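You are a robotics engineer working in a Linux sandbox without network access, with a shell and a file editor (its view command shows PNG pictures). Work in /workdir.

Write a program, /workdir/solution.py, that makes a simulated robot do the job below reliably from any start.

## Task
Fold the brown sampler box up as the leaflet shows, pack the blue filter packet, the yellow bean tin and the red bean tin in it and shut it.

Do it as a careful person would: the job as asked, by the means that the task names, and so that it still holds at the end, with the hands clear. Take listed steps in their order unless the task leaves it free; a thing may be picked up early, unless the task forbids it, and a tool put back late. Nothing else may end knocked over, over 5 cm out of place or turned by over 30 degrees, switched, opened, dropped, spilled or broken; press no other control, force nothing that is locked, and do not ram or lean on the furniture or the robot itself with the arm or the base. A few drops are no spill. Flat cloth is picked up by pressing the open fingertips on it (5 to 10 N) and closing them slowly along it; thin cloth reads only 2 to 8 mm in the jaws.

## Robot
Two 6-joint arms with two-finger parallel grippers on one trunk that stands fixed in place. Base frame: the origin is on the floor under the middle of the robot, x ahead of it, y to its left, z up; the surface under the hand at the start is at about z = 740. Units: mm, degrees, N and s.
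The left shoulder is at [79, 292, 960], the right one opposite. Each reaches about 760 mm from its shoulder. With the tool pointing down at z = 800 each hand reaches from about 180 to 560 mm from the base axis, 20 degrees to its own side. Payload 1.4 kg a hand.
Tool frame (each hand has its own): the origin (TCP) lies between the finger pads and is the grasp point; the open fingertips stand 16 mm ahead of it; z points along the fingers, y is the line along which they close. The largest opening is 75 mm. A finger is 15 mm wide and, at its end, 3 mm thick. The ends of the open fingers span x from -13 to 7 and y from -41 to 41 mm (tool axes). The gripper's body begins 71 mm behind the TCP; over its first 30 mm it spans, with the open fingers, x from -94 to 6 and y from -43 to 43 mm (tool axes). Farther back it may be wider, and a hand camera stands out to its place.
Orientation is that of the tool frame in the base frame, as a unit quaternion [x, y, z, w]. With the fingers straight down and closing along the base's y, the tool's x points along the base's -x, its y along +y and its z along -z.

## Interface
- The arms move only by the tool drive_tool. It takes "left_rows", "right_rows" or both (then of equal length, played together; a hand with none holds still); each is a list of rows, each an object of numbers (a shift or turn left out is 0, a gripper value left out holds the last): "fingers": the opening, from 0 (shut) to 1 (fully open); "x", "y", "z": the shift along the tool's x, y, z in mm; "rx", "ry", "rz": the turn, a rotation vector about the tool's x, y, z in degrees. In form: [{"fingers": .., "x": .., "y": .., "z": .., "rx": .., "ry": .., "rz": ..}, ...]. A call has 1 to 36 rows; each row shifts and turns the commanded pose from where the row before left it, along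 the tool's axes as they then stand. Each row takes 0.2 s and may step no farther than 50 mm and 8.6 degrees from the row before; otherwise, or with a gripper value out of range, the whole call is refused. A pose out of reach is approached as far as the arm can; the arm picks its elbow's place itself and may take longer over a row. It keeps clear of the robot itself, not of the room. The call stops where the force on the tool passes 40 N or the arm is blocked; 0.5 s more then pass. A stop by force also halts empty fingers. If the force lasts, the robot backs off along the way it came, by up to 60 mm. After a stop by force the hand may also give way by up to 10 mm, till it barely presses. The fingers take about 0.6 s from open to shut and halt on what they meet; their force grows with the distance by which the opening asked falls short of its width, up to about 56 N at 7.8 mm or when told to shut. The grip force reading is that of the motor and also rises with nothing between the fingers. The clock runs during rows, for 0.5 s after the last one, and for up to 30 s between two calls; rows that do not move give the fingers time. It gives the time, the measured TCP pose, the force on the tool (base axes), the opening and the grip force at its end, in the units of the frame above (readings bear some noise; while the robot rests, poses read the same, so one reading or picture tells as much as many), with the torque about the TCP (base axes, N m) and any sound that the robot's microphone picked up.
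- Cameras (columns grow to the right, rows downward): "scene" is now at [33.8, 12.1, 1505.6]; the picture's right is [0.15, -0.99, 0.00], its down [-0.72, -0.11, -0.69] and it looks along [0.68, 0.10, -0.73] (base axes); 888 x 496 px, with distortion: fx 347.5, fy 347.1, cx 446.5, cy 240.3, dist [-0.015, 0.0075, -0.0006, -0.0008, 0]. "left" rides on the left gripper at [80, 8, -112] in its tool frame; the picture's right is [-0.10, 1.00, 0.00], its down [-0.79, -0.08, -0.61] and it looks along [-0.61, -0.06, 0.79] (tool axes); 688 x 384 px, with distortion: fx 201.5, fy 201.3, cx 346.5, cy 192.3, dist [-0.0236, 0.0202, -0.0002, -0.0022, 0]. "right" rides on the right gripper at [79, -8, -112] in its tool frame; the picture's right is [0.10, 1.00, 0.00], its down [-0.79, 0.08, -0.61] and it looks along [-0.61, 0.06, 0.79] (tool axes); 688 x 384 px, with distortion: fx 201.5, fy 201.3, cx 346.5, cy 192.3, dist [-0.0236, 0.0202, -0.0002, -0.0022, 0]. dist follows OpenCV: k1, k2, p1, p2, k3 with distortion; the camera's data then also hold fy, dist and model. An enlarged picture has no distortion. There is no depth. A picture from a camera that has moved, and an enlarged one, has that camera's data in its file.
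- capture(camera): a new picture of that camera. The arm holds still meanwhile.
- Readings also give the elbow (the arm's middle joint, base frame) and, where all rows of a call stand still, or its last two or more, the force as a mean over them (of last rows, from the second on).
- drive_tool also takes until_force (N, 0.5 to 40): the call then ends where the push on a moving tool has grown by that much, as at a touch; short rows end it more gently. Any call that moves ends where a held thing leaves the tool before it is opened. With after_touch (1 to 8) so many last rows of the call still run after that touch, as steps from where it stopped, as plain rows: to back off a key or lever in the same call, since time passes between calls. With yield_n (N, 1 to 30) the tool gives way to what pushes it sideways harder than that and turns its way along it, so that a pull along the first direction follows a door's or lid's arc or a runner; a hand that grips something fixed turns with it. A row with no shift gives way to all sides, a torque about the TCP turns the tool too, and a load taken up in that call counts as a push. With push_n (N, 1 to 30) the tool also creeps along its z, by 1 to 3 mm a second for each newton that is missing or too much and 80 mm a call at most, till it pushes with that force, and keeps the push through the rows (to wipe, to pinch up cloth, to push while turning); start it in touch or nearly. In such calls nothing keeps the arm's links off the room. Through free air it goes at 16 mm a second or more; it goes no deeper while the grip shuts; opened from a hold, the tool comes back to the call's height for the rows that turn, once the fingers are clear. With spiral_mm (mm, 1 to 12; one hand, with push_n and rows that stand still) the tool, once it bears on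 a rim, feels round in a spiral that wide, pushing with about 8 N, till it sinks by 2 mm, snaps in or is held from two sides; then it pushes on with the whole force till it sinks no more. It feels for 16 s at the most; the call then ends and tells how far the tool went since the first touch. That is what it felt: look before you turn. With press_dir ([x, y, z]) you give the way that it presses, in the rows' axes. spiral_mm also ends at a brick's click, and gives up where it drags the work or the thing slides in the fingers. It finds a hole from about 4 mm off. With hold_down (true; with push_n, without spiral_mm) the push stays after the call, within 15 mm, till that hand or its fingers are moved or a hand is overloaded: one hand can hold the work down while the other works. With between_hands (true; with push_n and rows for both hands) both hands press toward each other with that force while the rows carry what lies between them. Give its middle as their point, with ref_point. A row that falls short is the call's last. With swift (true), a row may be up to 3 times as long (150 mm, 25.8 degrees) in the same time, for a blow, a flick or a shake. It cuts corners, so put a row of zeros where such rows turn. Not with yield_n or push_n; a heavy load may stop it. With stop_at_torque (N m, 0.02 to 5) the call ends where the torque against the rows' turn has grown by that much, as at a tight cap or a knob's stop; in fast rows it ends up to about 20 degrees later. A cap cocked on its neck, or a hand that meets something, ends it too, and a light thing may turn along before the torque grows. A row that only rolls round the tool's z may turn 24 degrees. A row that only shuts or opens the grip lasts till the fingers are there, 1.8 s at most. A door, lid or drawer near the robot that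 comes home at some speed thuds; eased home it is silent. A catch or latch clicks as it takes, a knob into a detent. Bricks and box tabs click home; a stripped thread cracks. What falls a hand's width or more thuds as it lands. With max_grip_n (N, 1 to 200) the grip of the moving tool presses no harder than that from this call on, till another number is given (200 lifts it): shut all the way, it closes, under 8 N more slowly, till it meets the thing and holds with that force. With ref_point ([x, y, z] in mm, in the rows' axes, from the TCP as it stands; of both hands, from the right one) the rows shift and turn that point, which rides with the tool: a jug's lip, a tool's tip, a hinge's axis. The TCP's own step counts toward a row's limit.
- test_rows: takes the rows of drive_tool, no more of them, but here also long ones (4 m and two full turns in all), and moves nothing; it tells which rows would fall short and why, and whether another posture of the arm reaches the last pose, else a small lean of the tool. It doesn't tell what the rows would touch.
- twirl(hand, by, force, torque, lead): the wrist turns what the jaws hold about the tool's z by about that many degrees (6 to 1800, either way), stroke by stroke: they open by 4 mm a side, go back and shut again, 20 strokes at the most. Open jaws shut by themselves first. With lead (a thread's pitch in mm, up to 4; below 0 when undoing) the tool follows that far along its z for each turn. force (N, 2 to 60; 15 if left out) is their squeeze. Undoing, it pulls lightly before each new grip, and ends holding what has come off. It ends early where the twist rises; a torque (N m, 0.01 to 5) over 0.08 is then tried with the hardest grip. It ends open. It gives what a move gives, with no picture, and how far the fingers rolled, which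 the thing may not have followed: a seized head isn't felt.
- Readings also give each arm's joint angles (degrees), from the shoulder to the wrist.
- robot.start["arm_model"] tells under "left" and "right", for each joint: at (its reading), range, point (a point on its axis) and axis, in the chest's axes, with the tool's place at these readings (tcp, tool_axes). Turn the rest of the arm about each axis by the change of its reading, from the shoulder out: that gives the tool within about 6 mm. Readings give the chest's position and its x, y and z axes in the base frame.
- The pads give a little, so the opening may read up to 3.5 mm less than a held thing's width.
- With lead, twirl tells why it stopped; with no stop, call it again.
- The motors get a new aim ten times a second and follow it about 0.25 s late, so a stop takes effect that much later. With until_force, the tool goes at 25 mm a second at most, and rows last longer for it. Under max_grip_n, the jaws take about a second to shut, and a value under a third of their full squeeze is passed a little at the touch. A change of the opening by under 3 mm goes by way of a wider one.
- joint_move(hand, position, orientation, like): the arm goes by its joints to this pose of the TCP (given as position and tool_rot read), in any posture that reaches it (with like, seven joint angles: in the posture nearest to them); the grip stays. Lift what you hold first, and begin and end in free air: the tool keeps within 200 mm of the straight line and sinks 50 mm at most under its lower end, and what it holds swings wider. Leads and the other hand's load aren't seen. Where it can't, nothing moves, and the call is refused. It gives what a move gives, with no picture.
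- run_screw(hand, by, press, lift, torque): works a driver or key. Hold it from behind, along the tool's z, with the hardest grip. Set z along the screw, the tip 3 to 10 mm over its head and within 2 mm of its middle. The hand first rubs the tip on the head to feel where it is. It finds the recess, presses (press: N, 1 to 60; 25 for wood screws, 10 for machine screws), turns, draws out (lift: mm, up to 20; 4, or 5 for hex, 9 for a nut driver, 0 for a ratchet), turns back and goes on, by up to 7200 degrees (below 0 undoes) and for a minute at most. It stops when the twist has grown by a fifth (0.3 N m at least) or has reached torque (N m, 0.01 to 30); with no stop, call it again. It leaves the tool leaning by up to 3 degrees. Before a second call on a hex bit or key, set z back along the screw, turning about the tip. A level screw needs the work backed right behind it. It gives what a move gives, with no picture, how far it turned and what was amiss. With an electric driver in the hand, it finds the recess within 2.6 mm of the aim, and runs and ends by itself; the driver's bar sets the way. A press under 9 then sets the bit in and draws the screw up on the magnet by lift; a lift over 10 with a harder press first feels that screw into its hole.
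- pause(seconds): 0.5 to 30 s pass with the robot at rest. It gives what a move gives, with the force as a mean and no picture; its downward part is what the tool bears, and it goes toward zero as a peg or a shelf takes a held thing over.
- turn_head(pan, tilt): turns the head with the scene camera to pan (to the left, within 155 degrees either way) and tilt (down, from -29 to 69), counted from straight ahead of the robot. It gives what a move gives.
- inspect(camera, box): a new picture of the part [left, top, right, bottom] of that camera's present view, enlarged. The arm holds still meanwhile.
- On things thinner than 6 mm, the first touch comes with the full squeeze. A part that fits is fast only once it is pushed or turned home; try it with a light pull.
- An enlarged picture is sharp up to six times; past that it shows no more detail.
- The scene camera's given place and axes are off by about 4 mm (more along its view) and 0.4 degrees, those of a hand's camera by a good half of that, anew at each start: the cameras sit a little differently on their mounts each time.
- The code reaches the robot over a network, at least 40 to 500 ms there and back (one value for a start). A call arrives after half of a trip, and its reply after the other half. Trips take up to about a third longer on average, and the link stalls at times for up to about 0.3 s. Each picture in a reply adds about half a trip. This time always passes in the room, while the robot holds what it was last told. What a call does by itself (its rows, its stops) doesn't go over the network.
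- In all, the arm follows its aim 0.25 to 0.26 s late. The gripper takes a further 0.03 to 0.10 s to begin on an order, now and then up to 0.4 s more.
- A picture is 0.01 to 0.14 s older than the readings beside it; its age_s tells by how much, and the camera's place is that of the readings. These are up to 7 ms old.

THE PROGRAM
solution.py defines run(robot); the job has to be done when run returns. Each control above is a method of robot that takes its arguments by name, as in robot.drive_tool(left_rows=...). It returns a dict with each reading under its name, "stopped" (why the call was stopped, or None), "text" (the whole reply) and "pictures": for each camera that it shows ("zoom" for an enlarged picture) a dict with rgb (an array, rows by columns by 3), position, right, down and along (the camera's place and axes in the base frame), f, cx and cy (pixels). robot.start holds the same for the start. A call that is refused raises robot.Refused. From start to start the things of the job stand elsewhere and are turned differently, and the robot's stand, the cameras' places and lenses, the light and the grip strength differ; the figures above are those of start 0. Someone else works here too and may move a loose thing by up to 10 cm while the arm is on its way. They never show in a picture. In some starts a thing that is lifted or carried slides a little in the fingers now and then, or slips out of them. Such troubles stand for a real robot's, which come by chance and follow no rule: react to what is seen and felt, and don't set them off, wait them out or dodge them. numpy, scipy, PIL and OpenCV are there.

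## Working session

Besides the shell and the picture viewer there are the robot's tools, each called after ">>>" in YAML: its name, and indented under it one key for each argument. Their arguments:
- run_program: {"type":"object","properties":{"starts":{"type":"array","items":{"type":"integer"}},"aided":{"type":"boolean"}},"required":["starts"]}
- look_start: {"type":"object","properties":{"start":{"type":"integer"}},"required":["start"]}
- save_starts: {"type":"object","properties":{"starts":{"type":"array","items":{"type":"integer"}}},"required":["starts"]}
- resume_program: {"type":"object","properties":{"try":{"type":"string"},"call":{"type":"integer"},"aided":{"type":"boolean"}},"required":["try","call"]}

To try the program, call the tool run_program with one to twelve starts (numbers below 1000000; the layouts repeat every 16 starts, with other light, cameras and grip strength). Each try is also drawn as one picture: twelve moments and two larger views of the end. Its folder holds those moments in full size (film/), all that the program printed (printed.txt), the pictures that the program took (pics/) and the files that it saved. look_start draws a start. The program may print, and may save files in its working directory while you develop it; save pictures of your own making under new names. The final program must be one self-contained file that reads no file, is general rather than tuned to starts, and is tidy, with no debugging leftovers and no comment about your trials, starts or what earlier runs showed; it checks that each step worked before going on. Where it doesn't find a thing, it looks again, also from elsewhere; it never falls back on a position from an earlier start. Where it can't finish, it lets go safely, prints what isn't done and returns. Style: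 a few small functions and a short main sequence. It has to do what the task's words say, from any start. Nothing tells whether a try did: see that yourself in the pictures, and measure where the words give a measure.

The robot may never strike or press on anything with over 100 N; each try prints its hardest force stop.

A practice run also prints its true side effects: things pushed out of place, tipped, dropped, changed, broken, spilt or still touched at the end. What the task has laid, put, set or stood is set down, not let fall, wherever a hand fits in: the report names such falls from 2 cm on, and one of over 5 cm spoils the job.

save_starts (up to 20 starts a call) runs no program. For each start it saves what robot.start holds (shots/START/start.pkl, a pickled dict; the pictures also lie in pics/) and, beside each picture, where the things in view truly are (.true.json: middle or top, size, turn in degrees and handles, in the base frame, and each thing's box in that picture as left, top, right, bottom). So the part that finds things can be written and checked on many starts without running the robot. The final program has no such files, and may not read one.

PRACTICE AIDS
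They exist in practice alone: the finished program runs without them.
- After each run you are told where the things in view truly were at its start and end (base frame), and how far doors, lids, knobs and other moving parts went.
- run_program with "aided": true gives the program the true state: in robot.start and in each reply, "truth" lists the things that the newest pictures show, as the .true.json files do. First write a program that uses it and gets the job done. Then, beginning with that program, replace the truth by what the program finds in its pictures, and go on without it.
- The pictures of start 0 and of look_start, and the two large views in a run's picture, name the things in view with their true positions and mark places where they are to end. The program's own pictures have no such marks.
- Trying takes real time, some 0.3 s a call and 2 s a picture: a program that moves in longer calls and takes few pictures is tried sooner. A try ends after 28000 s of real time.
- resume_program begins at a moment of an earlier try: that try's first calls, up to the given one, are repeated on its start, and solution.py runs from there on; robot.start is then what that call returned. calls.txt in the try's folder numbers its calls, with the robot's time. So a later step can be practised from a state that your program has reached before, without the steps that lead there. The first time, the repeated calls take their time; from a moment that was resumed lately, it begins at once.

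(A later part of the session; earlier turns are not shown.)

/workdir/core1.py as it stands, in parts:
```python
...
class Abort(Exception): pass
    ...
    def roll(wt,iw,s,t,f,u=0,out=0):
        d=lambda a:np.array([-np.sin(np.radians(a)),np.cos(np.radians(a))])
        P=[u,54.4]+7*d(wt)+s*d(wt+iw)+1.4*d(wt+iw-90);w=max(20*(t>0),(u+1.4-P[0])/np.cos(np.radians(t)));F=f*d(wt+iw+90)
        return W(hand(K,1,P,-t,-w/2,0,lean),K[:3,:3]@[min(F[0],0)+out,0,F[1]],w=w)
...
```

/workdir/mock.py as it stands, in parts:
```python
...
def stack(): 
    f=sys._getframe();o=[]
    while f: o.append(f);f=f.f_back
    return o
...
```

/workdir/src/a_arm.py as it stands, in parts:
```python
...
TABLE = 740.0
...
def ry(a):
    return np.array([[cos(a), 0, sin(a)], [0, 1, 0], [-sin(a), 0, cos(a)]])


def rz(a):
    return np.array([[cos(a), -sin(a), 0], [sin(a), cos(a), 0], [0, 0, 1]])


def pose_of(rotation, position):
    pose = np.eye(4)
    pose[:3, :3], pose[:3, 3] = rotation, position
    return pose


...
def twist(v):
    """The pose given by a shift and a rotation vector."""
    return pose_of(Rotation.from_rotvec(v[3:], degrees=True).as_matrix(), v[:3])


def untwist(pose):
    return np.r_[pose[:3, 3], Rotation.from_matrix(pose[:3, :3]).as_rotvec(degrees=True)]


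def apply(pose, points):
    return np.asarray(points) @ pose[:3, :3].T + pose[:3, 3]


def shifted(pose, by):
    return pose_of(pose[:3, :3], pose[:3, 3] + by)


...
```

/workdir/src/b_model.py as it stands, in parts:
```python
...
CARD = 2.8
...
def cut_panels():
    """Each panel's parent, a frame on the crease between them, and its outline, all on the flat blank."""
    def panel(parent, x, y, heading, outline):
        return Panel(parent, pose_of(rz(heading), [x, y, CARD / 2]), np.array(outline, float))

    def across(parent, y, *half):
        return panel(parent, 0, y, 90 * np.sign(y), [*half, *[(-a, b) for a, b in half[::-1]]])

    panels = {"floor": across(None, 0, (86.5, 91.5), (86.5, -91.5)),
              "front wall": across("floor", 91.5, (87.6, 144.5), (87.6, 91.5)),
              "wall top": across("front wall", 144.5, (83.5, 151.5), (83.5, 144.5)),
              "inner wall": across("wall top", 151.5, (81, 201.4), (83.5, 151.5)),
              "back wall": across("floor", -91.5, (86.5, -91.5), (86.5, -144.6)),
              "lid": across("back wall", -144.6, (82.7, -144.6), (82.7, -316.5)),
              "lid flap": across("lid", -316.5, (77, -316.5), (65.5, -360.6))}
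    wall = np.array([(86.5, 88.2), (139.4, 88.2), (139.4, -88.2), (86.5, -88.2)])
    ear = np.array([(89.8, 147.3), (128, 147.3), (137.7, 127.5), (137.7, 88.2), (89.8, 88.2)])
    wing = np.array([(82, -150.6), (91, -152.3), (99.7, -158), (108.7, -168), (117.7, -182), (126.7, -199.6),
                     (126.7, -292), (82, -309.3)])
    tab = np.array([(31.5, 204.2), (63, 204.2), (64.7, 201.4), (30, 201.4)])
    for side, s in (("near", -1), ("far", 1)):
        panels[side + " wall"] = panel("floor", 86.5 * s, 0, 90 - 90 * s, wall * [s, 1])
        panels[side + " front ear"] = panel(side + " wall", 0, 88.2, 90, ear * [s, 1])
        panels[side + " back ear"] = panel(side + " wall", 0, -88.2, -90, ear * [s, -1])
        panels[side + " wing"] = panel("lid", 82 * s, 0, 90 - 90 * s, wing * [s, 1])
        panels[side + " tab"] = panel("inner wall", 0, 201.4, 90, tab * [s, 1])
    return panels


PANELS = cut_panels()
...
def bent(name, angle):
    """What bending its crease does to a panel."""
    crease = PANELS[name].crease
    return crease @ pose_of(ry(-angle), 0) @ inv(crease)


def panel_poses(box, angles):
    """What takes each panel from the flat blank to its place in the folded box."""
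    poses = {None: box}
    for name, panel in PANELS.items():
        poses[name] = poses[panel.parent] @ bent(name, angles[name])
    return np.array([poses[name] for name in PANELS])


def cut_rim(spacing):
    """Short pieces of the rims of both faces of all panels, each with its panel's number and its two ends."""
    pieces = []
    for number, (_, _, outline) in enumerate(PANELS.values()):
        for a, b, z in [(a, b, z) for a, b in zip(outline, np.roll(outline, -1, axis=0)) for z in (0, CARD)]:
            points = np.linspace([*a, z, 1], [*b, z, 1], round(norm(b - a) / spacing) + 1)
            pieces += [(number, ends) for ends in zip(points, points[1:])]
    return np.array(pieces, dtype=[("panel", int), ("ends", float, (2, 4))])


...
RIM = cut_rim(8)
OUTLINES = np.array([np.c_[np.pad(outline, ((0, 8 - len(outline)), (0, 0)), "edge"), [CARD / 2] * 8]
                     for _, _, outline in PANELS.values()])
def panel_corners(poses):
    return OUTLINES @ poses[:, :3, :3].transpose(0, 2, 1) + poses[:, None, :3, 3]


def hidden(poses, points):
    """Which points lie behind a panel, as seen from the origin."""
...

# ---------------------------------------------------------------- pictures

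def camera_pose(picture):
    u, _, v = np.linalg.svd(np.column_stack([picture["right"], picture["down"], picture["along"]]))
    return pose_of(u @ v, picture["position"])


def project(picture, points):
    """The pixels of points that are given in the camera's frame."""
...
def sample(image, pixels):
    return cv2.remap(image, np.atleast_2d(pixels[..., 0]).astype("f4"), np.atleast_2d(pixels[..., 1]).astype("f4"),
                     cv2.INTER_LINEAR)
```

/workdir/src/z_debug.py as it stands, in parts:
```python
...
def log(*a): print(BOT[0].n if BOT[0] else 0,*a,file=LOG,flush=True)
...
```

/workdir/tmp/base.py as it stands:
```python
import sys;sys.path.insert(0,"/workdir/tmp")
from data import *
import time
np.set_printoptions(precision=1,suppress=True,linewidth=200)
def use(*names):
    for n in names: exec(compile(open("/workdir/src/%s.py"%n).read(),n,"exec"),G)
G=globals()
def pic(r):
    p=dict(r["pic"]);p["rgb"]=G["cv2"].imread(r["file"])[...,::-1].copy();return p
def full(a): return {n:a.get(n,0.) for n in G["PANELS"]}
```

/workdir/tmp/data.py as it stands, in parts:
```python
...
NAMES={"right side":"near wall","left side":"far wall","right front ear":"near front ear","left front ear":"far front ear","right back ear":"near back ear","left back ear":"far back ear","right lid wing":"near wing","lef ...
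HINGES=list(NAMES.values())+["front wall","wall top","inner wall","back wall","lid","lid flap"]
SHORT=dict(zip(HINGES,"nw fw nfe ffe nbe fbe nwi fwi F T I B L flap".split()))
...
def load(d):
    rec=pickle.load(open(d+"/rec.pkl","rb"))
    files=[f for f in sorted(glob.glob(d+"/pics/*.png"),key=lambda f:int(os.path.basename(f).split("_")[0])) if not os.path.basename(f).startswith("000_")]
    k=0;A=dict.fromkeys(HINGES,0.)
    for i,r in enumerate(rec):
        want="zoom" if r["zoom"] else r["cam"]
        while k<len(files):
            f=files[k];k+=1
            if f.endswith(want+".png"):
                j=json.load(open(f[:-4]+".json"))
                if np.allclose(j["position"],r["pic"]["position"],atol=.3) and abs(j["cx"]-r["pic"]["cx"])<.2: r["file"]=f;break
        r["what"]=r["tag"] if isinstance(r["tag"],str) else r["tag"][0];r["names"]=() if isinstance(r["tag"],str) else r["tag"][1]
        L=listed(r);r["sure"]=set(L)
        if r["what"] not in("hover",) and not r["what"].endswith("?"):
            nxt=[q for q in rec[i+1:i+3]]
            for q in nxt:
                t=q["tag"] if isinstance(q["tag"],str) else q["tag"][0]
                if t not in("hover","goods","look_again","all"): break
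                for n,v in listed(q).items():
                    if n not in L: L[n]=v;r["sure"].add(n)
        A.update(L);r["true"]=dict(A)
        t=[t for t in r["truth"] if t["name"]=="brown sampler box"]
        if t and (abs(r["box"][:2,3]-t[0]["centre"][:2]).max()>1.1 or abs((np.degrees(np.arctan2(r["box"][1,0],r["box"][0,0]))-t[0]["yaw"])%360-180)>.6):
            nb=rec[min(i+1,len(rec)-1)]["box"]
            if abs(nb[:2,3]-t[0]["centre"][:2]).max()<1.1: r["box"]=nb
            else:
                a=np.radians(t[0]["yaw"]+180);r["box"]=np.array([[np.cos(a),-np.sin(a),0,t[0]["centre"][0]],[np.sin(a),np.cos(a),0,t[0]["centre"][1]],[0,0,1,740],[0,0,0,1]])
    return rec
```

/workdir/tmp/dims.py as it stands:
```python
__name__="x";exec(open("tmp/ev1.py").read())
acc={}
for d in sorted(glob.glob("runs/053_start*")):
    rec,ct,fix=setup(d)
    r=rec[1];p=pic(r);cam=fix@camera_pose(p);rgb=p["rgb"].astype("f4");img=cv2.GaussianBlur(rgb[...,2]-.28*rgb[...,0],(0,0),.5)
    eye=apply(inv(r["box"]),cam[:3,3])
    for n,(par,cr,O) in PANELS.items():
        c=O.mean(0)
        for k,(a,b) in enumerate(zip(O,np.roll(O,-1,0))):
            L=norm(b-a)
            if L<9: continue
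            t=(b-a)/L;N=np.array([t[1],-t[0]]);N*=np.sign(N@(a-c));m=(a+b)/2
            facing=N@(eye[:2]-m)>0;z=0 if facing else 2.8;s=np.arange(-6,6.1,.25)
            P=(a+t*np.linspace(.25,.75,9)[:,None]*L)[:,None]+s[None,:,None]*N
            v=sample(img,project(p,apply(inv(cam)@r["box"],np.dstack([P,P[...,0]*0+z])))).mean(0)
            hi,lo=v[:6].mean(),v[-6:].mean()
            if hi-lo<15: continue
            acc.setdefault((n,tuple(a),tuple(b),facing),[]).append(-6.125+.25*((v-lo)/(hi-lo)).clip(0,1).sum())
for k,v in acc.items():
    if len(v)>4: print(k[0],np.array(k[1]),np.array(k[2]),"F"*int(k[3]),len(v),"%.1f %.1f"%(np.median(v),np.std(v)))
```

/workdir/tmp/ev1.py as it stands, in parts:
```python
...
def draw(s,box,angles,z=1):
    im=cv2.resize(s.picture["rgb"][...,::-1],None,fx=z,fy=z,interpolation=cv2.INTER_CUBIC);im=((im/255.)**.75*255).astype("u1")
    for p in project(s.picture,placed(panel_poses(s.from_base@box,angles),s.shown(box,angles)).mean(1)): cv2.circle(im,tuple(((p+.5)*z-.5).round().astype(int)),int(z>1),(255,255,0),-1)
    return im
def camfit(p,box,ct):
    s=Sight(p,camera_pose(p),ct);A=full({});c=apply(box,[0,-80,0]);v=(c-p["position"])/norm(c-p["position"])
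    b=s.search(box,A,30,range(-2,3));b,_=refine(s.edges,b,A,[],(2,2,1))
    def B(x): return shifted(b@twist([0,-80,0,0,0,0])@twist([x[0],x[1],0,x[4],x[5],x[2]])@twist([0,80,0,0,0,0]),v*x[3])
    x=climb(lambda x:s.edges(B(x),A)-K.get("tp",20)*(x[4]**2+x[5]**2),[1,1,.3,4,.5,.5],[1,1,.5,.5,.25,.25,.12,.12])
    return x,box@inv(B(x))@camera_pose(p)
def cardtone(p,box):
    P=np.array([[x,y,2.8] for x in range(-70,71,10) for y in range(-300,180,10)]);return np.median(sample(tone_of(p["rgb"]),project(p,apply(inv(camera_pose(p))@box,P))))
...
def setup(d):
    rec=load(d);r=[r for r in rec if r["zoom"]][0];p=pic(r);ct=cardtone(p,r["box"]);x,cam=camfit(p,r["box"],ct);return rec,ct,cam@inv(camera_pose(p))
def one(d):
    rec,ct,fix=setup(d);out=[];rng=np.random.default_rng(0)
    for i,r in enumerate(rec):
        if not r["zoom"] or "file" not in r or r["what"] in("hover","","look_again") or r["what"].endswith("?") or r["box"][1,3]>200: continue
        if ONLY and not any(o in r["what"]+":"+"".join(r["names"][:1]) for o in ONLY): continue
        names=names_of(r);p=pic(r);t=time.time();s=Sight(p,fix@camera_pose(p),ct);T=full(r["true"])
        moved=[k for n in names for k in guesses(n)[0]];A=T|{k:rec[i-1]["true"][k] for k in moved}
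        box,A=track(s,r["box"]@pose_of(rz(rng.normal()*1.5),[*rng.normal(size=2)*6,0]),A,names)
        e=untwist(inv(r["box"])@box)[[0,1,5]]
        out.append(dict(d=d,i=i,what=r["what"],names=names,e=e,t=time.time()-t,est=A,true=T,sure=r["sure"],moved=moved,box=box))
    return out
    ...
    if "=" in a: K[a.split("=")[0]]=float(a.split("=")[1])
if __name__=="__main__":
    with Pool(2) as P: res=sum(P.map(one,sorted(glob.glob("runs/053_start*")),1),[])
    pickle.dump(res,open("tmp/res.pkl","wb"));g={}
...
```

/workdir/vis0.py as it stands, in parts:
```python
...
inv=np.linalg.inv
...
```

View /workdir/tmp/a.png

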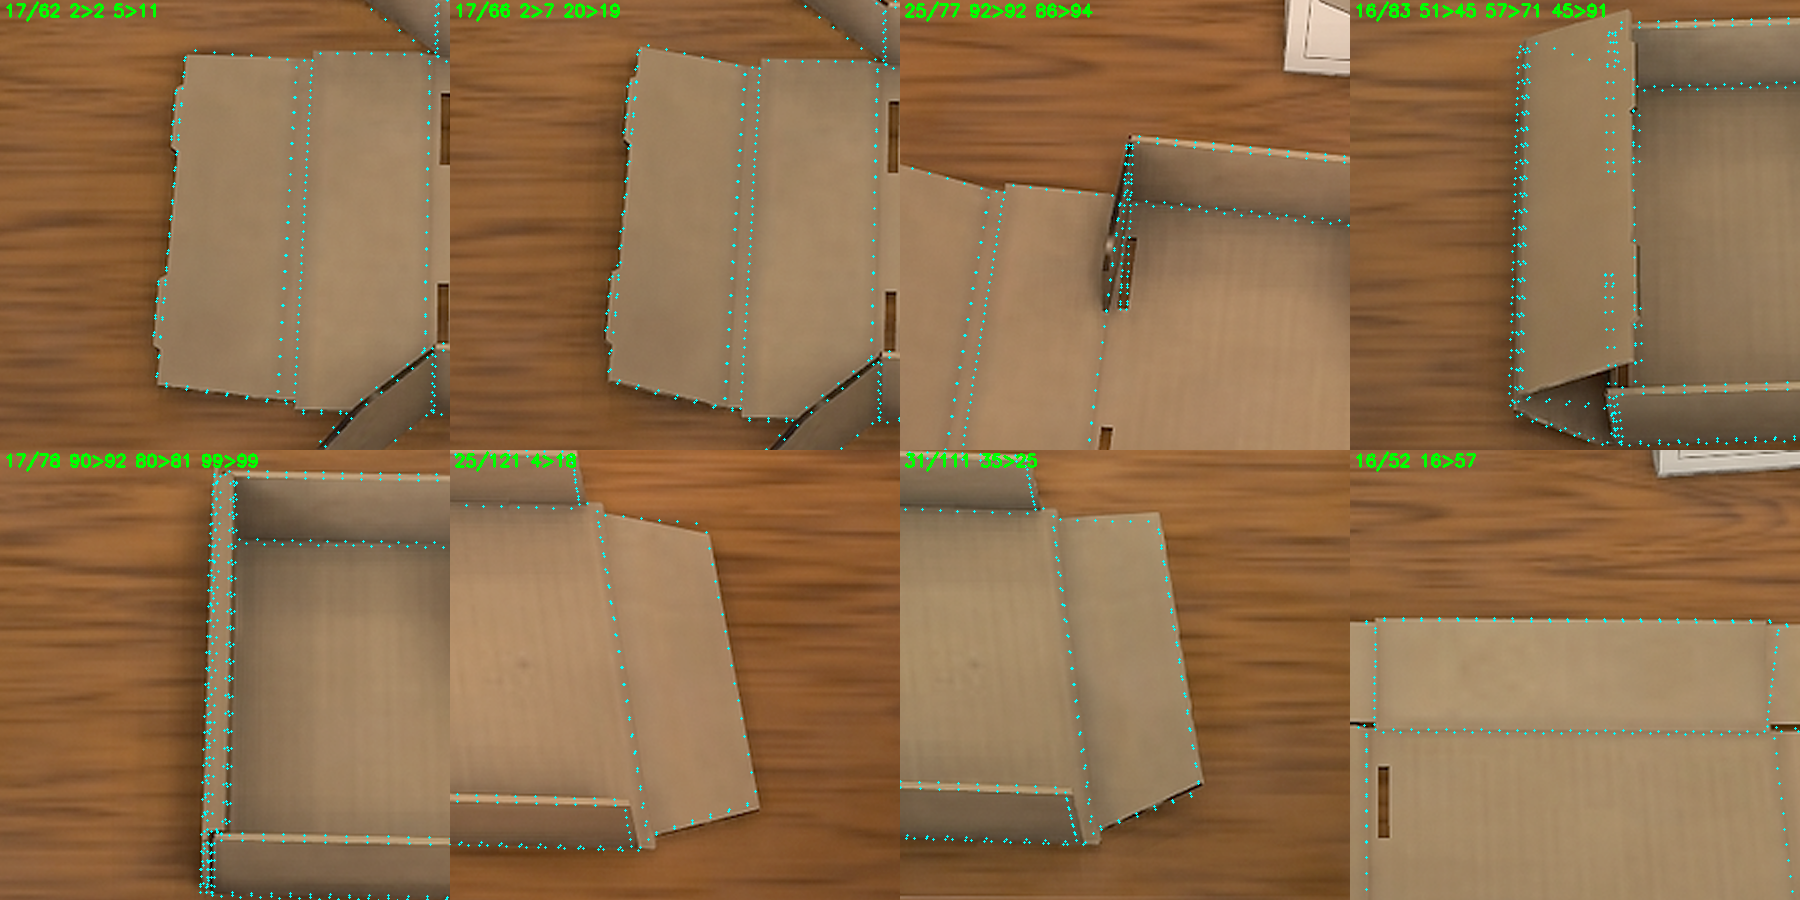

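```bash
cd /workdir; python3 - <<'E'
s=open("/workdir/src/b_model.py").read()
a=s.index("def cut_rim");b=s.index("OUTLINES =")
s=s[:a]+'''def cut_rim():
    """Short pieces of the rims of all panels, running anticlockwise round each face.

    Each has its panel's number, that of the panel whose crease it lies on (or 0), its face, and its two ends.
    """
    outlines, pieces = [panel.outline.astype("f4") for panel in PANELS.values()], []
    for number, outline in enumerate(outlines):
        outline = outline[::int(np.sign(cv2.contourArea(outline, True)))]
        for a, b in zip(outline, np.roll(outline, -1, axis=0)):
            points, outward = np.linspace(a, b, round(1.5 * norm(b - a) ** 0.5) + 1), (b - a)[::-1] * [1, -1] / norm(b - a)
            for p, q in zip(points, points[1:]):
                joint = max([max(number, other) for other, polygon in enumerate(outlines)
                             if cv2.pointPolygonTest(polygon, tuple((p + q) / 2 + 1.5 * outward), False) > 0], default=0)
                pieces += [(number, joint, 1, [(*p, CARD, 1), (*q, CARD, 1)]), (number, joint, -1, [(*q, 0, 1), (*p, 0, 1)])]
    return np.array(pieces, dtype=[("panel", int), ("joint", int), ("face", int), ("ends", float, (2, 4))])


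def placed(poses, rim):
    return rim["ends"] @ poses[:, :3].transpose(0, 2, 1)[rim["panel"]]


RIM = cut_rim()
'''+s[b:]
s=s.replace('''# ---------------------------------------------------------------- pictures''','''def visible_rim(box, angles):
    """The pieces of rim that show from the origin, and for each the side on which its panel ends, or 0."""
    poses = panel_poses(box, angles)
    rim = RIM[np.array([name == "floor" or abs(angles[name]) > 30 for name in PANELS])[RIM["joint"]]]
    ends, faces = placed(poses, rim), poses[rim["panel"], :3, 2] * rim["face"][:, None]
    points, cuts = ends.mean(1), np.cross(ends[:, 1] - ends[:, 0], faces)
    shown = (points[:, 2] > 30 + norm(points[:, :2], axis=1) / 2.5) & ~hidden(poses, points)
    return rim[shown], (np.sign((cuts * points).sum(1)) - np.sign((faces * points).sum(1)))[shown] / 2


# ---------------------------------------------------------------- pictures''')
open("/workdir/src/b_model.py","w").write(s)
E
cat > src/b_sight.py <<'E'
def tone_of(rgb):
    """How orange each pixel is. Wood is about 0.5 above the card in this, and grey about 0.5 below."""
    light = np.log(cv2.GaussianBlur(rgb.astype("f4"), (0, 0), 0.8) + 8)
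    return light[..., 0] - light[..., 2]


def filled(shape, polygons):
    image = np.zeros(shape, "f4")
    for polygon in np.round(polygons[np.isfinite(polygons[:, 0, 0])] * 8).astype("i4"):
        cv2.fillConvexPoly(image, polygon, 1, shift=3)
    return image

K=dict(w=.1,l=.03,e0=.25,sig=.8,area=.005,inner=.5,lo=.1,hi=.4,fs=.5,reach=2.5)
class Sight:
    """A picture, prepared for comparing it with the box. Panels whose angle is NaN are left out."""

    def __init__(self, picture, camera, card_tone):
        self.picture, self.eye, self.from_base = picture, camera[:3, 3], inv(camera)
        tone = tone_of(picture["rgb"]) - card_tone
        wood = np.clip((tone - K["lo"]) / (K["hi"]-K["lo"]), 0, 1)
        self.known = 1 - cv2.dilate(cv2.erode((tone < -0.28).astype("f4"), np.ones((3, 3))), np.ones((9, 9)))
        self.card = (1 - 2 * wood) * self.known
        light = np.log(cv2.GaussianBlur(picture["rgb"].astype("f4").mean(2), (0, 0), K["sig"]) + 20)
        inland = 1 - cv2.dilate(wood, np.ones((3, 3)))
        self.slopes = np.dstack([*(cv2.GaussianBlur(slope, (0, 0), 0.7) / K["w"] for slope in np.gradient(wood)),
                                 *(slope * inland / K["l"] for slope in np.gradient(light))])

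    def from_above(self, image, xs, ys, height=0):
        """An image of the picture's size, redrawn on a level grid."""
        grid = np.stack(np.meshgrid(xs, ys, [TABLE + height], indexing="ij"), -1)[:, :, 0]
        return sample(image, project(self.picture, apply(self.from_base, grid)))

    def search(self, box, angles, reach, turns):
        """The pose within this reach and among these turns at which the box's silhouette matches best."""
        span = np.arange(-390 - reach, 391 + reach, 3)
        view, matches = self.from_above(self.card, box[0, 3] + span, box[1, 3] + span), []
        for turned in (box @ pose_of(rz(turn), 0) for turn in turns):
            rays = panel_corners(panel_poses(turned, angles)) - self.eye
            corners = self.eye + rays * (TABLE - self.eye[2]) / rays[..., 2:] - box[:3, 3]
            shape = filled((261, 261), corners[..., 1::-1] / 3 + 130)
            _, best, _, at = cv2.minMaxLoc(cv2.matchTemplate(view, shape - cv2.blur(shape, (9, 9)), cv2.TM_CCORR))
            matches.append((best, shifted(turned, [3 * at[1] - reach, 3 * at[0] - reach, 0])))
        return max(matches, key=lambda match: match[0])[1]

    def pixels(self, box, angles, rim):
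        return project(self.picture, placed(panel_poses(self.from_base @ box, angles), rim))

    def edges(self, box, angles, offsets, mask):
        """The visible rim, its pixels and normals, and how much of an edge lies at each offset from it."""
        rim, sides = visible_rim(self.from_base @ box, angles)
        ends = self.pixels(box, angles, rim)
        normals = (ends[:, 1] - ends[:, 0])[:, ::-1] * [-1, 1]
        normals /= norm(normals, axis=1)[:, None] + 1e-9
        points = ends.mean(1)[:, None] + offsets[:, None] * normals[:, None]
        wood, light = np.moveaxis((sample(self.slopes, points).reshape(*points.shape, 2) * normals[:, None, None, ::-1]).sum(3), 2, 0)
        steep = np.maximum(wood * sides[:, None], 0) + abs(light)
        weights = sample(mask, ends.mean(1)).T * np.where(sides, 1, K["inner"])[:, None]
        return rim, points, normals, (steep / (steep + 1) - K["e0"]) * weights

    def unexplained(self, box, angles):
        """Where the picture shows neither the robot nor a rim of the box's known panels."""
        ends = self.pixels(box, angles, visible_rim(self.from_base @ box, angles)[0])
        return cv2.polylines(self.known.copy(), ends.round().astype("i4"), False, 0, 3)

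    def score(self, box, angles, mask):
        """How well the box's rims lie on edges of the picture, and its silhouette on card."""
        corners = project(self.picture, panel_corners(panel_poses(self.from_base @ box, angles)))
        return (self.edges(box, angles, np.array([-0.7, 0, 0.7]), mask)[3].max(1).sum()
                + K["area"] * np.vdot(self.card, filled(self.card.shape, corners)))

    def snap(self, state, spreads, reaches):
        """The state, a function of some values with these spreads, whose rims lie best on the nearest edges."""
        values = np.zeros(len(spreads))
        for reach in reaches:
            offsets = np.arange(-reach, reach + 0.1, 0.25 if reach < 5 else 1)
            rim, points, normals, strength = self.edges(*state(values), offsets, self.known)
            targets, weights = points[np.arange(len(rim)), strength.argmax(1)], np.maximum(strength.max(1), 0)

            def misses(values):
                return ((self.pixels(*state(values), rim).mean(1) - targets) * normals).sum(1)

            miss = misses(values)
            slopes = np.column_stack([(misses(values + step) - miss) / 0.01 for step in 0.01 * np.eye(len(values))])
            change, scale, stiffness = 0 * values, max(K["fs"], reach / 6), np.diag(1.0 / np.square(spreads))
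            for width in scale * np.array([6, 3, 2, 1, 1, 1]):
                weighted = slopes.T * weights / (1 + ((miss + slopes @ change) / width) ** 2)
                change = -np.linalg.solve(weighted @ slopes + stiffness, weighted @ miss + stiffness @ values)
            values = values + change
        self.support = ((abs(miss) < 1) & (weights > 0.1)).sum()
        return state(values)


def varied(box, angles, names):
    """The box's state as a function of its shift and turn on the table and of changes of the named angles."""
    return lambda values: (box @ pose_of(rz(values[2]), [*values[:2], 0]),
                           angles | {name: angles[name] + change for name, change in zip(names, values[3:])})


def climb(score, angles, names, steps):
    """The nearby angles with the best score, sought along each named one with ever shorter steps."""
    best = score(angles)
    for step, name, sign in product(steps, names, (1, -1)):
        while (trial := score(moved := angles | {name: angles[name] + sign * step})) > best:
            angles, best = moved, trial
    return angles


def guesses(name):
    """Angles that a panel and those which move with it may have after it was worked on."""
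    if name == "front wall":
        return [{name: a, "wall top": 0.45 * b, "inner wall": 0.55 * b} for a in range(0, 91, 6) for b in range(20, 181, 20)]
    if name == "inner wall":
        return [{"wall top": 0.2 * a, name: 0.8 * a} for a in range(0, 45, 2)]
    if name == "lid":
        return [{"back wall": a, name: b} for a in range(0, 91, 10) for b in range(0, 91, 10)]
    return [{name: a} for a in np.arange(-60 if "ear" in name else 0, 110, 2)]


def track(sight, box, angles, names):
    """The box's state in the picture, given about where it stands and which panels may have moved."""
    loose = [key for name in names for key in guesses(name)[0]]
    angles = angles | dict.fromkeys(loose, np.nan)
    box = sight.search(box, angles, 30, np.arange(-6, 7, 1.5))
    box, _ = sight.snap(varied(box, angles, []), [10, 10, 3], (6, 4, 2.5))
    for name in names:
        mask = sight.unexplained(box, angles)
        guess = max(guesses(name), key=lambda guess: sight.score(box, angles | guess, mask))
        angles = angles | guess
        if len(guess) > 1:
            angles = climb(lambda angles: sight.score(box, angles, mask), angles, guess, (5, 5, 2.5, 2.5, 1))
    return sight.snap(varied(box, angles, loose), [3, 3, 1] + [3] * len(loose), (K["reach"], 1.5))
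E
python3 - <<'E'
s=open("/workdir/tmp/ev1.py").read()
s=s.replace('project(s.picture,placed(panel_poses(s.from_base@box,angles),s.shown(box,angles)).mean(1))','s.pixels(box,angles,visible_rim(s.from_base@box,angles)[0]).mean(1)')
a=s.index("    s=Sight(p,camera_pose(p),ct);A=");b=s.index("def cardtone")
s=s[:a]+'''    s=Sight(p,camera_pose(p),ct);A=full({});b=s.search(box,A,30,range(-2,3))
    b,_=s.snap(lambda v:(b@twist(v),A),[20,20,8,.3,.3,3],(8,5,3,2))
    return untwist(inv(box)@b),box@inv(b)@camera_pose(p)
'''+s[b:]
s=s.replace('''if __name__=="__main__":''','''if __name__=="__main__":''').replace('''r["what"].endswith("?") or''','''r["what"].endswith("?") or (r["what"]=="press_lid" and r["true"]["lid"]<80) or''')
open("/workdir/tmp/ev1.py","w").write(s)
s=open("/workdir/tmp/data.py").read()
s=s.replace('''        t=[t for t in r["truth"] if t["name"]=="brown''','''        if r["what"]=="press_lid" and i==len(rec)-1: r["true"].update({"back wall":87,"lid":93.5,"lid flap":90});r["sure"]|={"back wall","lid"}
        t=[t for t in r["truth"] if t["name"]=="brown''');open("/workdir/tmp/data.py","w").write(s)
E
export OMP_NUM_THREADS=1; python3 tmp/dims.py | awk '{print $1,$2,$(NF-1),$NF}' | tr '\n' ';'; echo; time python3 tmp/ev1.py
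```

```text
inner wall -0.5 0.2;inner wall 0.1 0.2;inner wall 1.1 0.3;lid flap -0.2 0.2;lid flap -0.1 0.2;lid flap 0.2 0.8;near wall 0.2 0.2;near front -0.1 0.2;near front -0.2 0.2;near front -0.1 0.3;near back 0.0 0.2;near back 0.1 0.3;near back -0.2 0.1;near wing -0.7 0.6;near wing -0.6 0.4;near wing -0.0 0.3;near wing 0.1 0.2;near wing 0.4 0.2;near wing 0.4 0.8;near wing 0.2 1.0;near tab 0.2 0.4;far wall -0.1 0.2;far front 0.5 0.1;far front -0.2 0.3;far front -0.3 0.3;far back 0.4 0.2;far back -0.3 0.2;far back -0.3 0.1;far wing -0.3 0.2;far wing -0.1 0.2;far wing -0.0 0.1;far wing -0.0 0.1;far wing 0.1 0.1;far wing 0.5 0.2;far tab 0.6 0.3;front wall 2.9 0.1;far wing -0.7 0.2;
pinch       nw   n 31 med  -0.1 mad  0.6 bad 0 
bring_home  nw   n 11 med  -0.4 mad  0.4 bad 0 
fold        nw   n 22 med  -1.3 mad  0.2 bad 0 
fold        nfe  n 11 med   0.3 mad  0.8 bad 0 
fold        nbe  n 22 med  -0.8 mad  0.7 bad 0 
pinch       fw   n 39 med   4.4 mad  6.7 bad 33 16/52:16-2 16/54:28+1 16/56:38+10 17/50:16-2 17/52:27+25
fold        fw   n 19 med   1.4 mad  0.5 bad 0 
fold        ffe  n 19 med   0.2 mad  0.5 bad 1 21/55:0+3
fold        fbe  n 19 med   0.1 mad  0.3 bad 0 
pinch       I    n 42 med   2.6 mad  0.9 bad 1 18/68:26-1
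turn_ear    fw   n 14 med   1.4 mad  0.5 bad 0 
turn_ear    ffe  n 10 med  -0.1 mad  0.1 bad 0 
turn_ear    nw   n 20 med  -1.3 mad  0.4 bad 0 
turn_ear    nfe  n 15 med   0.3 mad  0.5 bad 0 
roll_front  F    n 20 med  -0.1 mad  1.3 bad 0 
roll_front  I    n 20 med  -0.8 mad  1.1 bad 1 29/82:179+3
turn_ear    nbe  n  5 med   1.4 mad  0.2 bad 0 
turn_ear    fbe  n  4 med   0.3 mad  0.1 bad 0 
pinch       nwi  n 15 med   0.2 mad  0.8 bad 0 
fold        nwi  n  4 med  -1.3 mad  0.3 bad 0 
pinch       fwi  n 11 med  10.1 mad  7.5 bad 8 17/97:14+41 17/101:46+5 25/114:7+51 25/116:26+16 29/100:6+1
fold        fwi  n  5 med   1.0 mad  0.2 bad 0 
pinch       flap n  8 med   2.9 mad  1.5 bad 1 31/111:35-0
fold        flap n  4 med   0.6 mad  0.4 bad 1 17/114:79+5
lift_lid    B    n  4 med  -2.2 mad  0.3 bad 0 
lift_lid    L    n  4 med  -0.5 mad  0.3 bad 0 
raise_back  B    n  4 med  -0.4 mad  0.2 bad 0 
raise_back  L    n  4 med   0.2 mad  0.5 bad 0 
press_lid   L    n  6 med  24.1 mad 33.8 bad 6 25/142:133+47 25/145:180-0 29/130:134+47 29/133:180+2 31/130:133+46
press_lid   B    n  3 med   1.6 mad  0.5 bad 0 
bring_home  fw   n  1 med   5.0 mad  0.0 bad 0 
press_front F    n  1 med   0.6 mad  0.0 bad 0 
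press_front I    n  1 med   3.2 mad  0.0 bad 0 
pose [-0.9 -0.3  0.2] [0.9 0.6 0.2] [3.3 2.1 1. ] t 1.00 []
real	2m45.344s
user	4m52.653s
sys	0m1.044s
```

```bash
cd /workdir; cat > tmp/dims2.py <<'E'
import sys;W=sys.argv[1:];sys.argv=sys.argv[:1]
__name__="x";exec(open("tmp/ev1.py").read())
acc={};off=np.arange(-4,4.1,.25);NM=list(PANELS)
for d in sorted(glob.glob("runs/053_start*")):
    rec,ct,fix=setup(d)
    for r in rec:
        if r["what"]+":"+"".join(r["names"][:1])!=W[0]: continue
        p=pic(r);s=Sight(p,fix@camera_pose(p),ct);A=full(r["true"]);rim,pts,nrm,st=s.edges(r["box"],A,off,s.known);sides=visible_rim(s.from_base@r["box"],A)[1]
        for q,n,v,sd in zip(rim,nrm,st,sides):
            e=q["ends"];t=e[1,:2]-e[0,:2]
            if abs(t[0])>.2*abs(t[1]): continue
            acc.setdefault((NM[q["panel"]],round(e[0,0]),int(q["face"]),int(sd)),[]).append(v if n[1]<0 else v[::-1])
        break
for k,v in acc.items():
    m=np.mean(v,0)
    if len(v)>20 and m.max()>.05: print(k,len(v),"peak(up) %.2f %.2f"%(off[m.argmax()],m.max()),"".join(str(int(np.clip(x*14,0,9))) for x in m))
E
python3 tmp/dims2.py "fold:far wall"; echo;  python3 tmp/dims2.py "fold:lid flap"
```

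```text
('floor', -86, 1, 0) 200 peak(up) -0.25 0.13 000000000001111111111111111111000
('floor', -86, -1, -1) 200 peak(up) -1.25 0.50 012345566667766665554443333322222
('floor', 86, 1, 1) 200 peak(up) -2.75 0.35 344444443322211233333333333222222
('front wall', -88, 1, 0) 47 peak(up) -1.00 0.21 000000011222222211000000000000000
('front wall', -88, -1, -1) 47 peak(up) -0.50 0.56 001123456677777777654321100000000
('front wall', 88, 1, 1) 110 peak(up) -1.00 0.52 000123456677776655443211000000000
('wall top', -84, 1, 0) 40 peak(up) -0.75 0.18 000000011122222110000000000000000
('wall top', -84, -1, -1) 40 peak(up) -0.50 0.52 011234455666777766654320000000000
('wall top', 84, 1, 1) 40 peak(up) -1.25 0.50 000134456666666655443211000000000
('inner wall', -81, 1, 0) 30 peak(up) -0.25 0.19 000000000011222221100000000000000
('inner wall', -82, -1, -1) 40 peak(up) -0.25 0.56 000122345667777777766543100000000
('inner wall', -82, 1, 0) 40 peak(up) -0.75 0.19 000000000112222221100000000000000
('inner wall', -83, -1, -1) 40 peak(up) -0.25 0.56 000123455667777777665432000000000
('inner wall', -83, 1, 0) 40 peak(up) -0.75 0.18 000000000122222211000000000000000
('inner wall', 83, 1, 1) 40 peak(up) -1.00 0.53 001123456677777665432200000000000
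('inner wall', 82, 1, 1) 40 peak(up) -1.00 0.53 001233456677777665432100000000000
('back wall', -86, 1, 0) 29 peak(up) 0.25 0.27 000000000011223333322100000000000
('back wall', -86, -1, -1) 23 peak(up) 1.00 0.60 000000012345567778888887642100000
('back wall', 86, 1, 1) 110 peak(up) -0.75 0.54 000012456677777766544321000000000
('near wall', -139, 1, -1) 200 peak(up) -1.75 0.48 554455666665543210000000000000000
('near wall', -139, -1, 0) 200 peak(up) -2.25 0.26 112233333332222222223332221110000
('near wall', -86, -1, 1) 200 peak(up) -0.25 0.50 000001234556667766666555444333332
('near front ear', -138, 1, -1) 90 peak(up) -2.50 0.50 665666766566554433222222222222111
('near front ear', -138, -1, 0) 90 peak(up) 1.00 0.24 111122233333333223333332322222111
('near front ear', -90, -1, 1) 120 peak(up) -0.75 0.39 000123344455555544433222111100000
('near back ear', -138, 1, -1) 90 peak(up) -1.50 0.51 543445566777654321000000000000000
('near back ear', -138, -1, 0) 90 peak(up) 1.75 0.26 001112223322211112223333332211000
('near back ear', -90, -1, 1) 120 peak(up) -0.75 0.52 000012345667777666543321111000000
('near wing', -127, 1, 0) 140 peak(up) -0.25 0.20 000000000011222222210000000000000
('near wing', -127, -1, -1) 140 peak(up) 0.00 0.57 000001234566777777777654321000000
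('far wall', 139, 1, 0) 200 peak(up) -1.75 0.22 000111222332222111110000000000000
('far wall', 139, -1, -1) 200 peak(up) -1.50 0.54 545555667777776654321000000000000
('far wall', 86, 1, 1) 200 peak(up) -0.75 0.33 223333333444444443322112333333333
('far front ear', 138, 1, 0) 90 peak(up) -2.00 0.25 000011233332210000000000000000000
('far front ear', 138, -1, -1) 90 peak(up) -3.50 0.53 777776655443333222110000000000000
('far front ear', 90, 1, 1) 120 peak(up) 0.00 0.48 000001234556666666665543221111111
('far back ear', 138, 1, 0) 90 peak(up) -1.50 0.24 000001122333222100000000000000000
('far back ear', 138, -1, -1) 90 peak(up) -3.50 0.57 778877766554433222211100000000000
('far back ear', 90, 1, 1) 120 peak(up) 0.00 0.51 000000112335566777666554322211111
('far wing', 127, 1, 1) 140 peak(up) 0.00 0.54 000000002345667777777655421000000

('floor', -86, 1, 0) 80 peak(up) 0.00 0.13 000000000011111111111111111110000
('floor', -86, -1, -1) 80 peak(up) -1.25 0.46 233445556666665555444443333222222
('floor', 86, 1, 1) 76 peak(up) -3.25 0.37 455554432113333333333333222222222
('front wall', -88, 1, 0) 44 peak(up) 0.50 0.15 000000000000000112221111100111111
('front wall', -88, -1, -1) 44 peak(up) 1.50 0.49 000000000000023455666666666554444
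('back wall', -86, 1, 0) 44 peak(up) 0.25 0.15 000000000001122222110000000000000
('back wall', -86, -1, -1) 44 peak(up) 0.00 0.55 000001233456677777776554321100000
('back wall', 86, 1, 1) 44 peak(up) -1.00 0.53 000124456677777766543200000000000
('lid', -83, 1, 0) 80 peak(up) 1.00 0.14 000000000000000111111111111111111
('lid', -83, -1, -1) 80 peak(up) 0.00 0.49 000000123445566666666665555443333
('near wall', -139, 1, -1) 80 peak(up) -3.50 0.55 777766666543222211000000000000000
('near wall', -139, -1, 0) 80 peak(up) -0.25 0.27 223333322223333333323322111110000
('near wall', -86, -1, 1) 80 peak(up) -0.25 0.45 011223344555666666555544444333322
('near back ear', -138, 1, 0) 27 peak(up) -3.25 0.26 233332333322210111111111110000001
('near back ear', -138, -1, -1) 36 peak(up) 1.25 0.53 223345555665545567766776554312222
('near back ear', -90, 1, 1) 22 peak(up) -4.00 0.53 776455443343321101001112233344444
('near back ear', -90, -1, 0) 29 peak(up) -2.75 0.23 223333332222222122211111000000000
('near wing', -127, 1, -1) 56 peak(up) -3.75 0.53 777666544666555554321000000000000
('near wing', -127, -1, 0) 56 peak(up) -0.75 0.27 111112233332333333222233322222211
('near wing', -82, -1, 1) 76 peak(up) 0.25 0.48 000000123345566666666665555444333
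('far wall', 139, 1, 0) 80 peak(up) -2.50 0.23 122223332211222100000000000000000
('far wall', 139, -1, -1) 80 peak(up) -3.00 0.53 667777667766554321000000000000000
('far wall', 86, 1, 1) 80 peak(up) -1.00 0.36 223333444444444322123333333333333
('far back ear', 138, 1, 0) 36 peak(up) -0.25 0.21 000111111222222222212111111111111
('far back ear', 138, -1, -1) 36 peak(up) 1.50 0.54 000012233445555666777777666665544
('far back ear', 90, 1, 1) 48 peak(up) -3.75 0.51 777655555555544321110100011223344
('far back ear', 90, -1, 0) 23 peak(up) -1.00 0.25 122233333333333322222222222110000
('far wing', 127, 1, 0) 56 peak(up) -1.25 0.25 000011223333323322211010000000000
('far wing', 127, -1, -1) 56 peak(up) -1.00 0.53 766766666667777665543210000000000
('far wing', 82, 1, 1) 76 peak(up) -0.25 0.43 222233333444555665433332223344443
```

```bash
cd /workdir; python3 - <<'E'
import sys;sys.path.insert(0,"tmp")
from data import *
rec=load("runs/053_start29")
for i in (1,101):
    print(i,rec[i]["what"],rec[i]["box"][:2,3])
    for t in rec[i]["truth"]:
        if any(k in t["name"] for k in("side","right lid wing","front wall")) or t["name"].endswith("box"): print({k:v for k,v in t.items()})
E
python3 - <<'E'
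import sys;sys.argv=sys.argv[:1]
__name__="x";exec(open("/workdir/tmp/ev1.py").read())
rec,ct,fix=setup("runs/053_start29");r=[r for r in rec if r["what"]=="fold" and r["names"][0]=="lid flap"][0]
p=pic(r);s=Sight(p,fix@camera_pose(p),ct);im=draw(s,r["box"],full(r["true"]),6)
c=project(p,apply(s.from_base@r["box"],[[-86,70,25],[86,70,25],[-86,-85,25],[86,-85,25]]))*6
cv2.imwrite("tmp/a.png",np.hstack([im[int(y)-250:int(y)+250,int(x)-220:int(x)+220] for x,y in c]))
E
```

```text
1  [ 421.95173628 -241.28113009]
{'name': 'brown sampler box', 'centre': [422.0, -241.0, 741.0], 'size': [173.0, 183.0, 3.0], 'yaw': 164.0, 'tilt': 0, 'foot_top_z': [740.0, 743.0]}
{'name': 'brown sampler box inside', 'top': [422.0, -243.0, 743.0], 'size': [146.0, 146.0], 'yaw': 164.0}
{'name': 'brown sampler box right lid wing', 'centre': [258.0, -438.0, 741.0], 'handles': [[239.0, -446.0, 741.0]], 'moves': 'turns', 'axis': [0.28, 0.96, 0.0], 'pivot': [279.0, -441.0, 741.0], 'now': 0.0, 'shut_open': [90.0, 0.0]}
{'name': 'brown sampler box right side', 'centre': [313.0, -210.0, 741.0], 'moves': 'turns', 'axis': [0.28, 0.96, 0.0], 'pivot': [339.0, -217.0, 741.0], 'now': 0.0, 'shut_open': [90.0, 0.0]}
{'name': 'brown sampler box left side', 'centre': [531.0, -273.0, 741.0], 'moves': 'turns', 'axis': [-0.28, -0.96, 0.0], 'pivot': [505.0, -265.0, 741.0], 'now': 0.0, 'shut_open': [90.0, 0.0]}
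101 hover [395.25138952  23.81398764]
{'name': 'brown sampler box', 'centre': [395.0, 24.0, 742.0], 'size': [173.0, 183.0, 3.0], 'yaw': -176.0, 'tilt': 0, 'foot_top_z': [740.0, 743.0]}
{'name': 'brown sampler box inside', 'top': [396.0, 22.0, 743.0], 'size': [146.0, 146.0], 'yaw': -176.0}
{'name': 'brown sampler box right lid wing', 'centre': [329.0, -215.0, 762.0], 'handles': [[330.0, -228.0, 778.0]], 'moves': 'turns', 'axis': [-0.06, 1.0, 0.0], 'pivot': [328.0, -212.0, 741.0], 'now': 91.8, 'shut_open': [90.0, 0.0]}
{'name': 'brown sampler box left side', 'centre': [481.0, 29.0, 768.0], 'moves': 'turns', 'axis': [0.06, -1.0, 0.0], 'pivot': [482.0, 29.0, 742.0], 'now': 91.3, 'shut_open': [90.0, 0.0]}
{'name': 'brown sampler box right side', 'centre': [309.0, 18.0, 768.0], 'moves': 'turns', 'axis': [-0.06, 1.0, 0.0], 'pivot': [309.0, 18.0, 742.0], 'now': 89.7, 'shut_open': [90.0, 0.0]}
```

View /workdir/tmp/a.png

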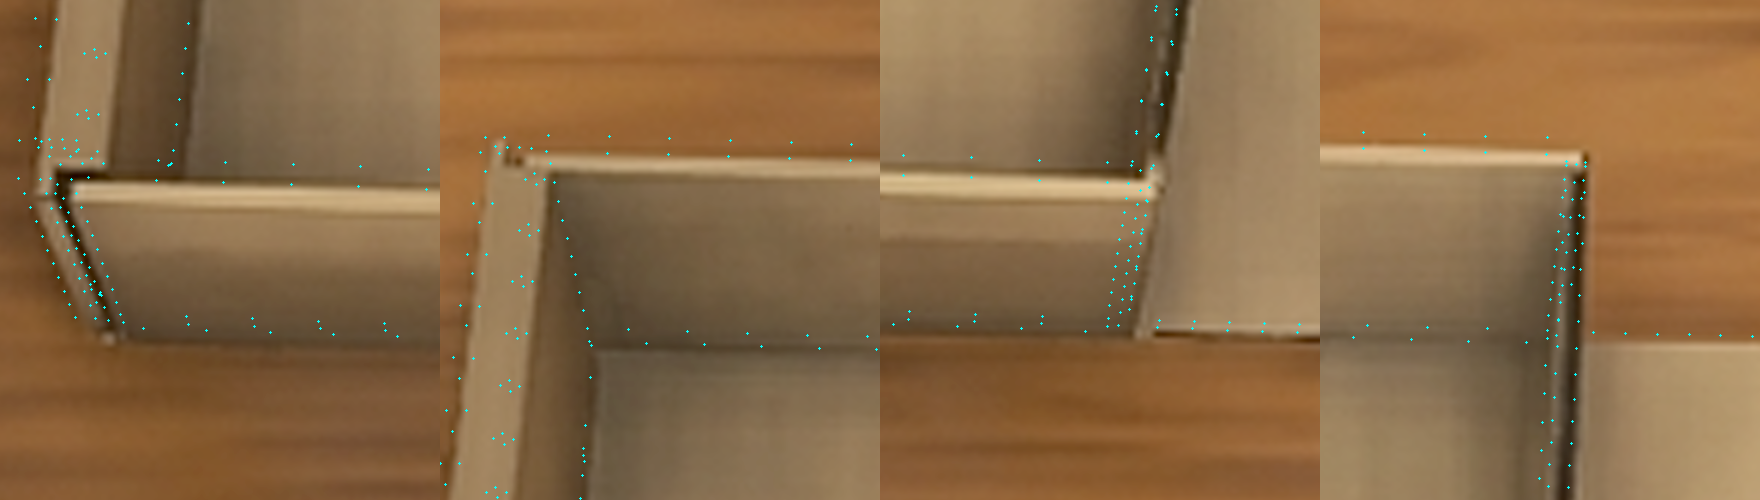

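```bash
cd /workdir; python3 - <<'E'
s=open("/workdir/src/b_model.py").read()
s=s.replace('''RIM[np.array([name == "floor" or abs(angles[name]) > 30 for name in PANELS])[RIM["joint"]]]''','''RIM[(RIM["joint"] == 0) | (np.array([angles[name] for name in PANELS])[RIM["joint"]] * RIM["face"] < -30)]''')
s=s.replace('''    """What bending its crease does to a panel."""''','''    """What bending its crease does to a panel; the bend takes up a little of the card."""''')
s=s.replace('''pose_of(ry(-angle), 0) @ inv(crease)''','''pose_of(ry(-angle), ry(-angle) @ [-abs(angle) / 60, 0, 0]) @ inv(crease)''')
s=s.replace("(81, 201.4)","(81, 201.8)").replace("(31.5, 204.2), (63, 204.2), (64.7, 201.4), (30, 201.4)","(31.5, 204.6), (63, 204.6), (64.7, 201.8), (30, 201.8)")
open("/workdir/src/b_model.py","w").write(s)
s=open("/workdir/tmp/ev1.py").read()
s=s.replace('''(r["what"]=="press_lid" and r["true"]["lid"]<80)''','''(r["what"]=="press_lid" and i<len(rec)-1)''')
open("/workdir/tmp/ev1.py","w").write(s)
E
export OMP_NUM_THREADS=1; time python3 tmp/ev1.py
```

```text
pinch       nw   n 31 med  -0.5 mad  0.7 bad 0 
bring_home  nw   n 11 med  -0.8 mad  0.4 bad 0 
fold        nw   n 22 med  -0.6 mad  0.3 bad 0 
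fold        nfe  n 11 med   0.6 mad  0.7 bad 0 
fold        nbe  n 22 med  -0.1 mad  0.6 bad 0 
pinch       fw   n 39 med   0.5 mad  2.2 bad 15 16/54:28+13 17/52:27+21 17/54:36+5 21/50:28+9 22/51:29+7
fold        fw   n 19 med   0.2 mad  0.4 bad 0 
fold        ffe  n 19 med   0.8 mad  0.7 bad 0 
fold        fbe  n 19 med   0.2 mad  0.3 bad 0 
pinch       I    n 42 med   1.3 mad  1.1 bad 1 18/68:26-2
turn_ear    fw   n 14 med   0.2 mad  0.6 bad 0 
turn_ear    ffe  n 10 med  -0.3 mad  0.2 bad 0 
turn_ear    nw   n 20 med  -0.7 mad  0.2 bad 1 31/72:92-4
turn_ear    nfe  n 15 med   0.4 mad  0.7 bad 0 
roll_front  F    n 20 med  -0.4 mad  1.9 bad 0 
roll_front  I    n 20 med   0.5 mad  0.4 bad 0 
turn_ear    nbe  n  5 med   1.2 mad  0.1 bad 0 
turn_ear    fbe  n  4 med  -0.1 mad  0.2 bad 0 
pinch       nwi  n 15 med  -0.4 mad  0.7 bad 0 
fold        nwi  n  4 med  -2.4 mad  2.6 bad 0 
pinch       fwi  n 11 med   1.2 mad  2.8 bad 5 17/99:31+8 25/116:26+12 29/102:26+10 31/100:20+10 31/104:54-2
fold        fwi  n  5 med   0.1 mad  0.3 bad 0 
pinch       flap n  8 med   1.0 mad  2.1 bad 0 
fold        flap n  4 med  -0.5 mad  0.3 bad 1 17/114:79+5
lift_lid    B    n  4 med  -2.6 mad  3.9 bad 1 29/116:15+1
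lift_lid    L    n  4 med  -0.3 mad  0.5 bad 0 
raise_back  B    n  4 med   0.7 mad  0.2 bad 0 
raise_back  L    n  4 med  -0.5 mad  0.5 bad 0 
press_lid   B    n  3 med   2.8 mad  0.3 bad 0 
press_lid   L    n  3 med  -0.5 mad  0.2 bad 0 
bring_home  fw   n  1 med   1.9 mad  0.0 bad 0 
press_front F    n  1 med   0.7 mad  0.0 bad 0 
press_front I    n  1 med   2.2 mad  0.0 bad 0 
pose [-0.7 -0.4  0.2] [0.8 0.6 0.2] [2.7 2.3 1. ] t 0.89 []
real	2m24.483s
user	4m18.644s
sys	0m1.511s
```

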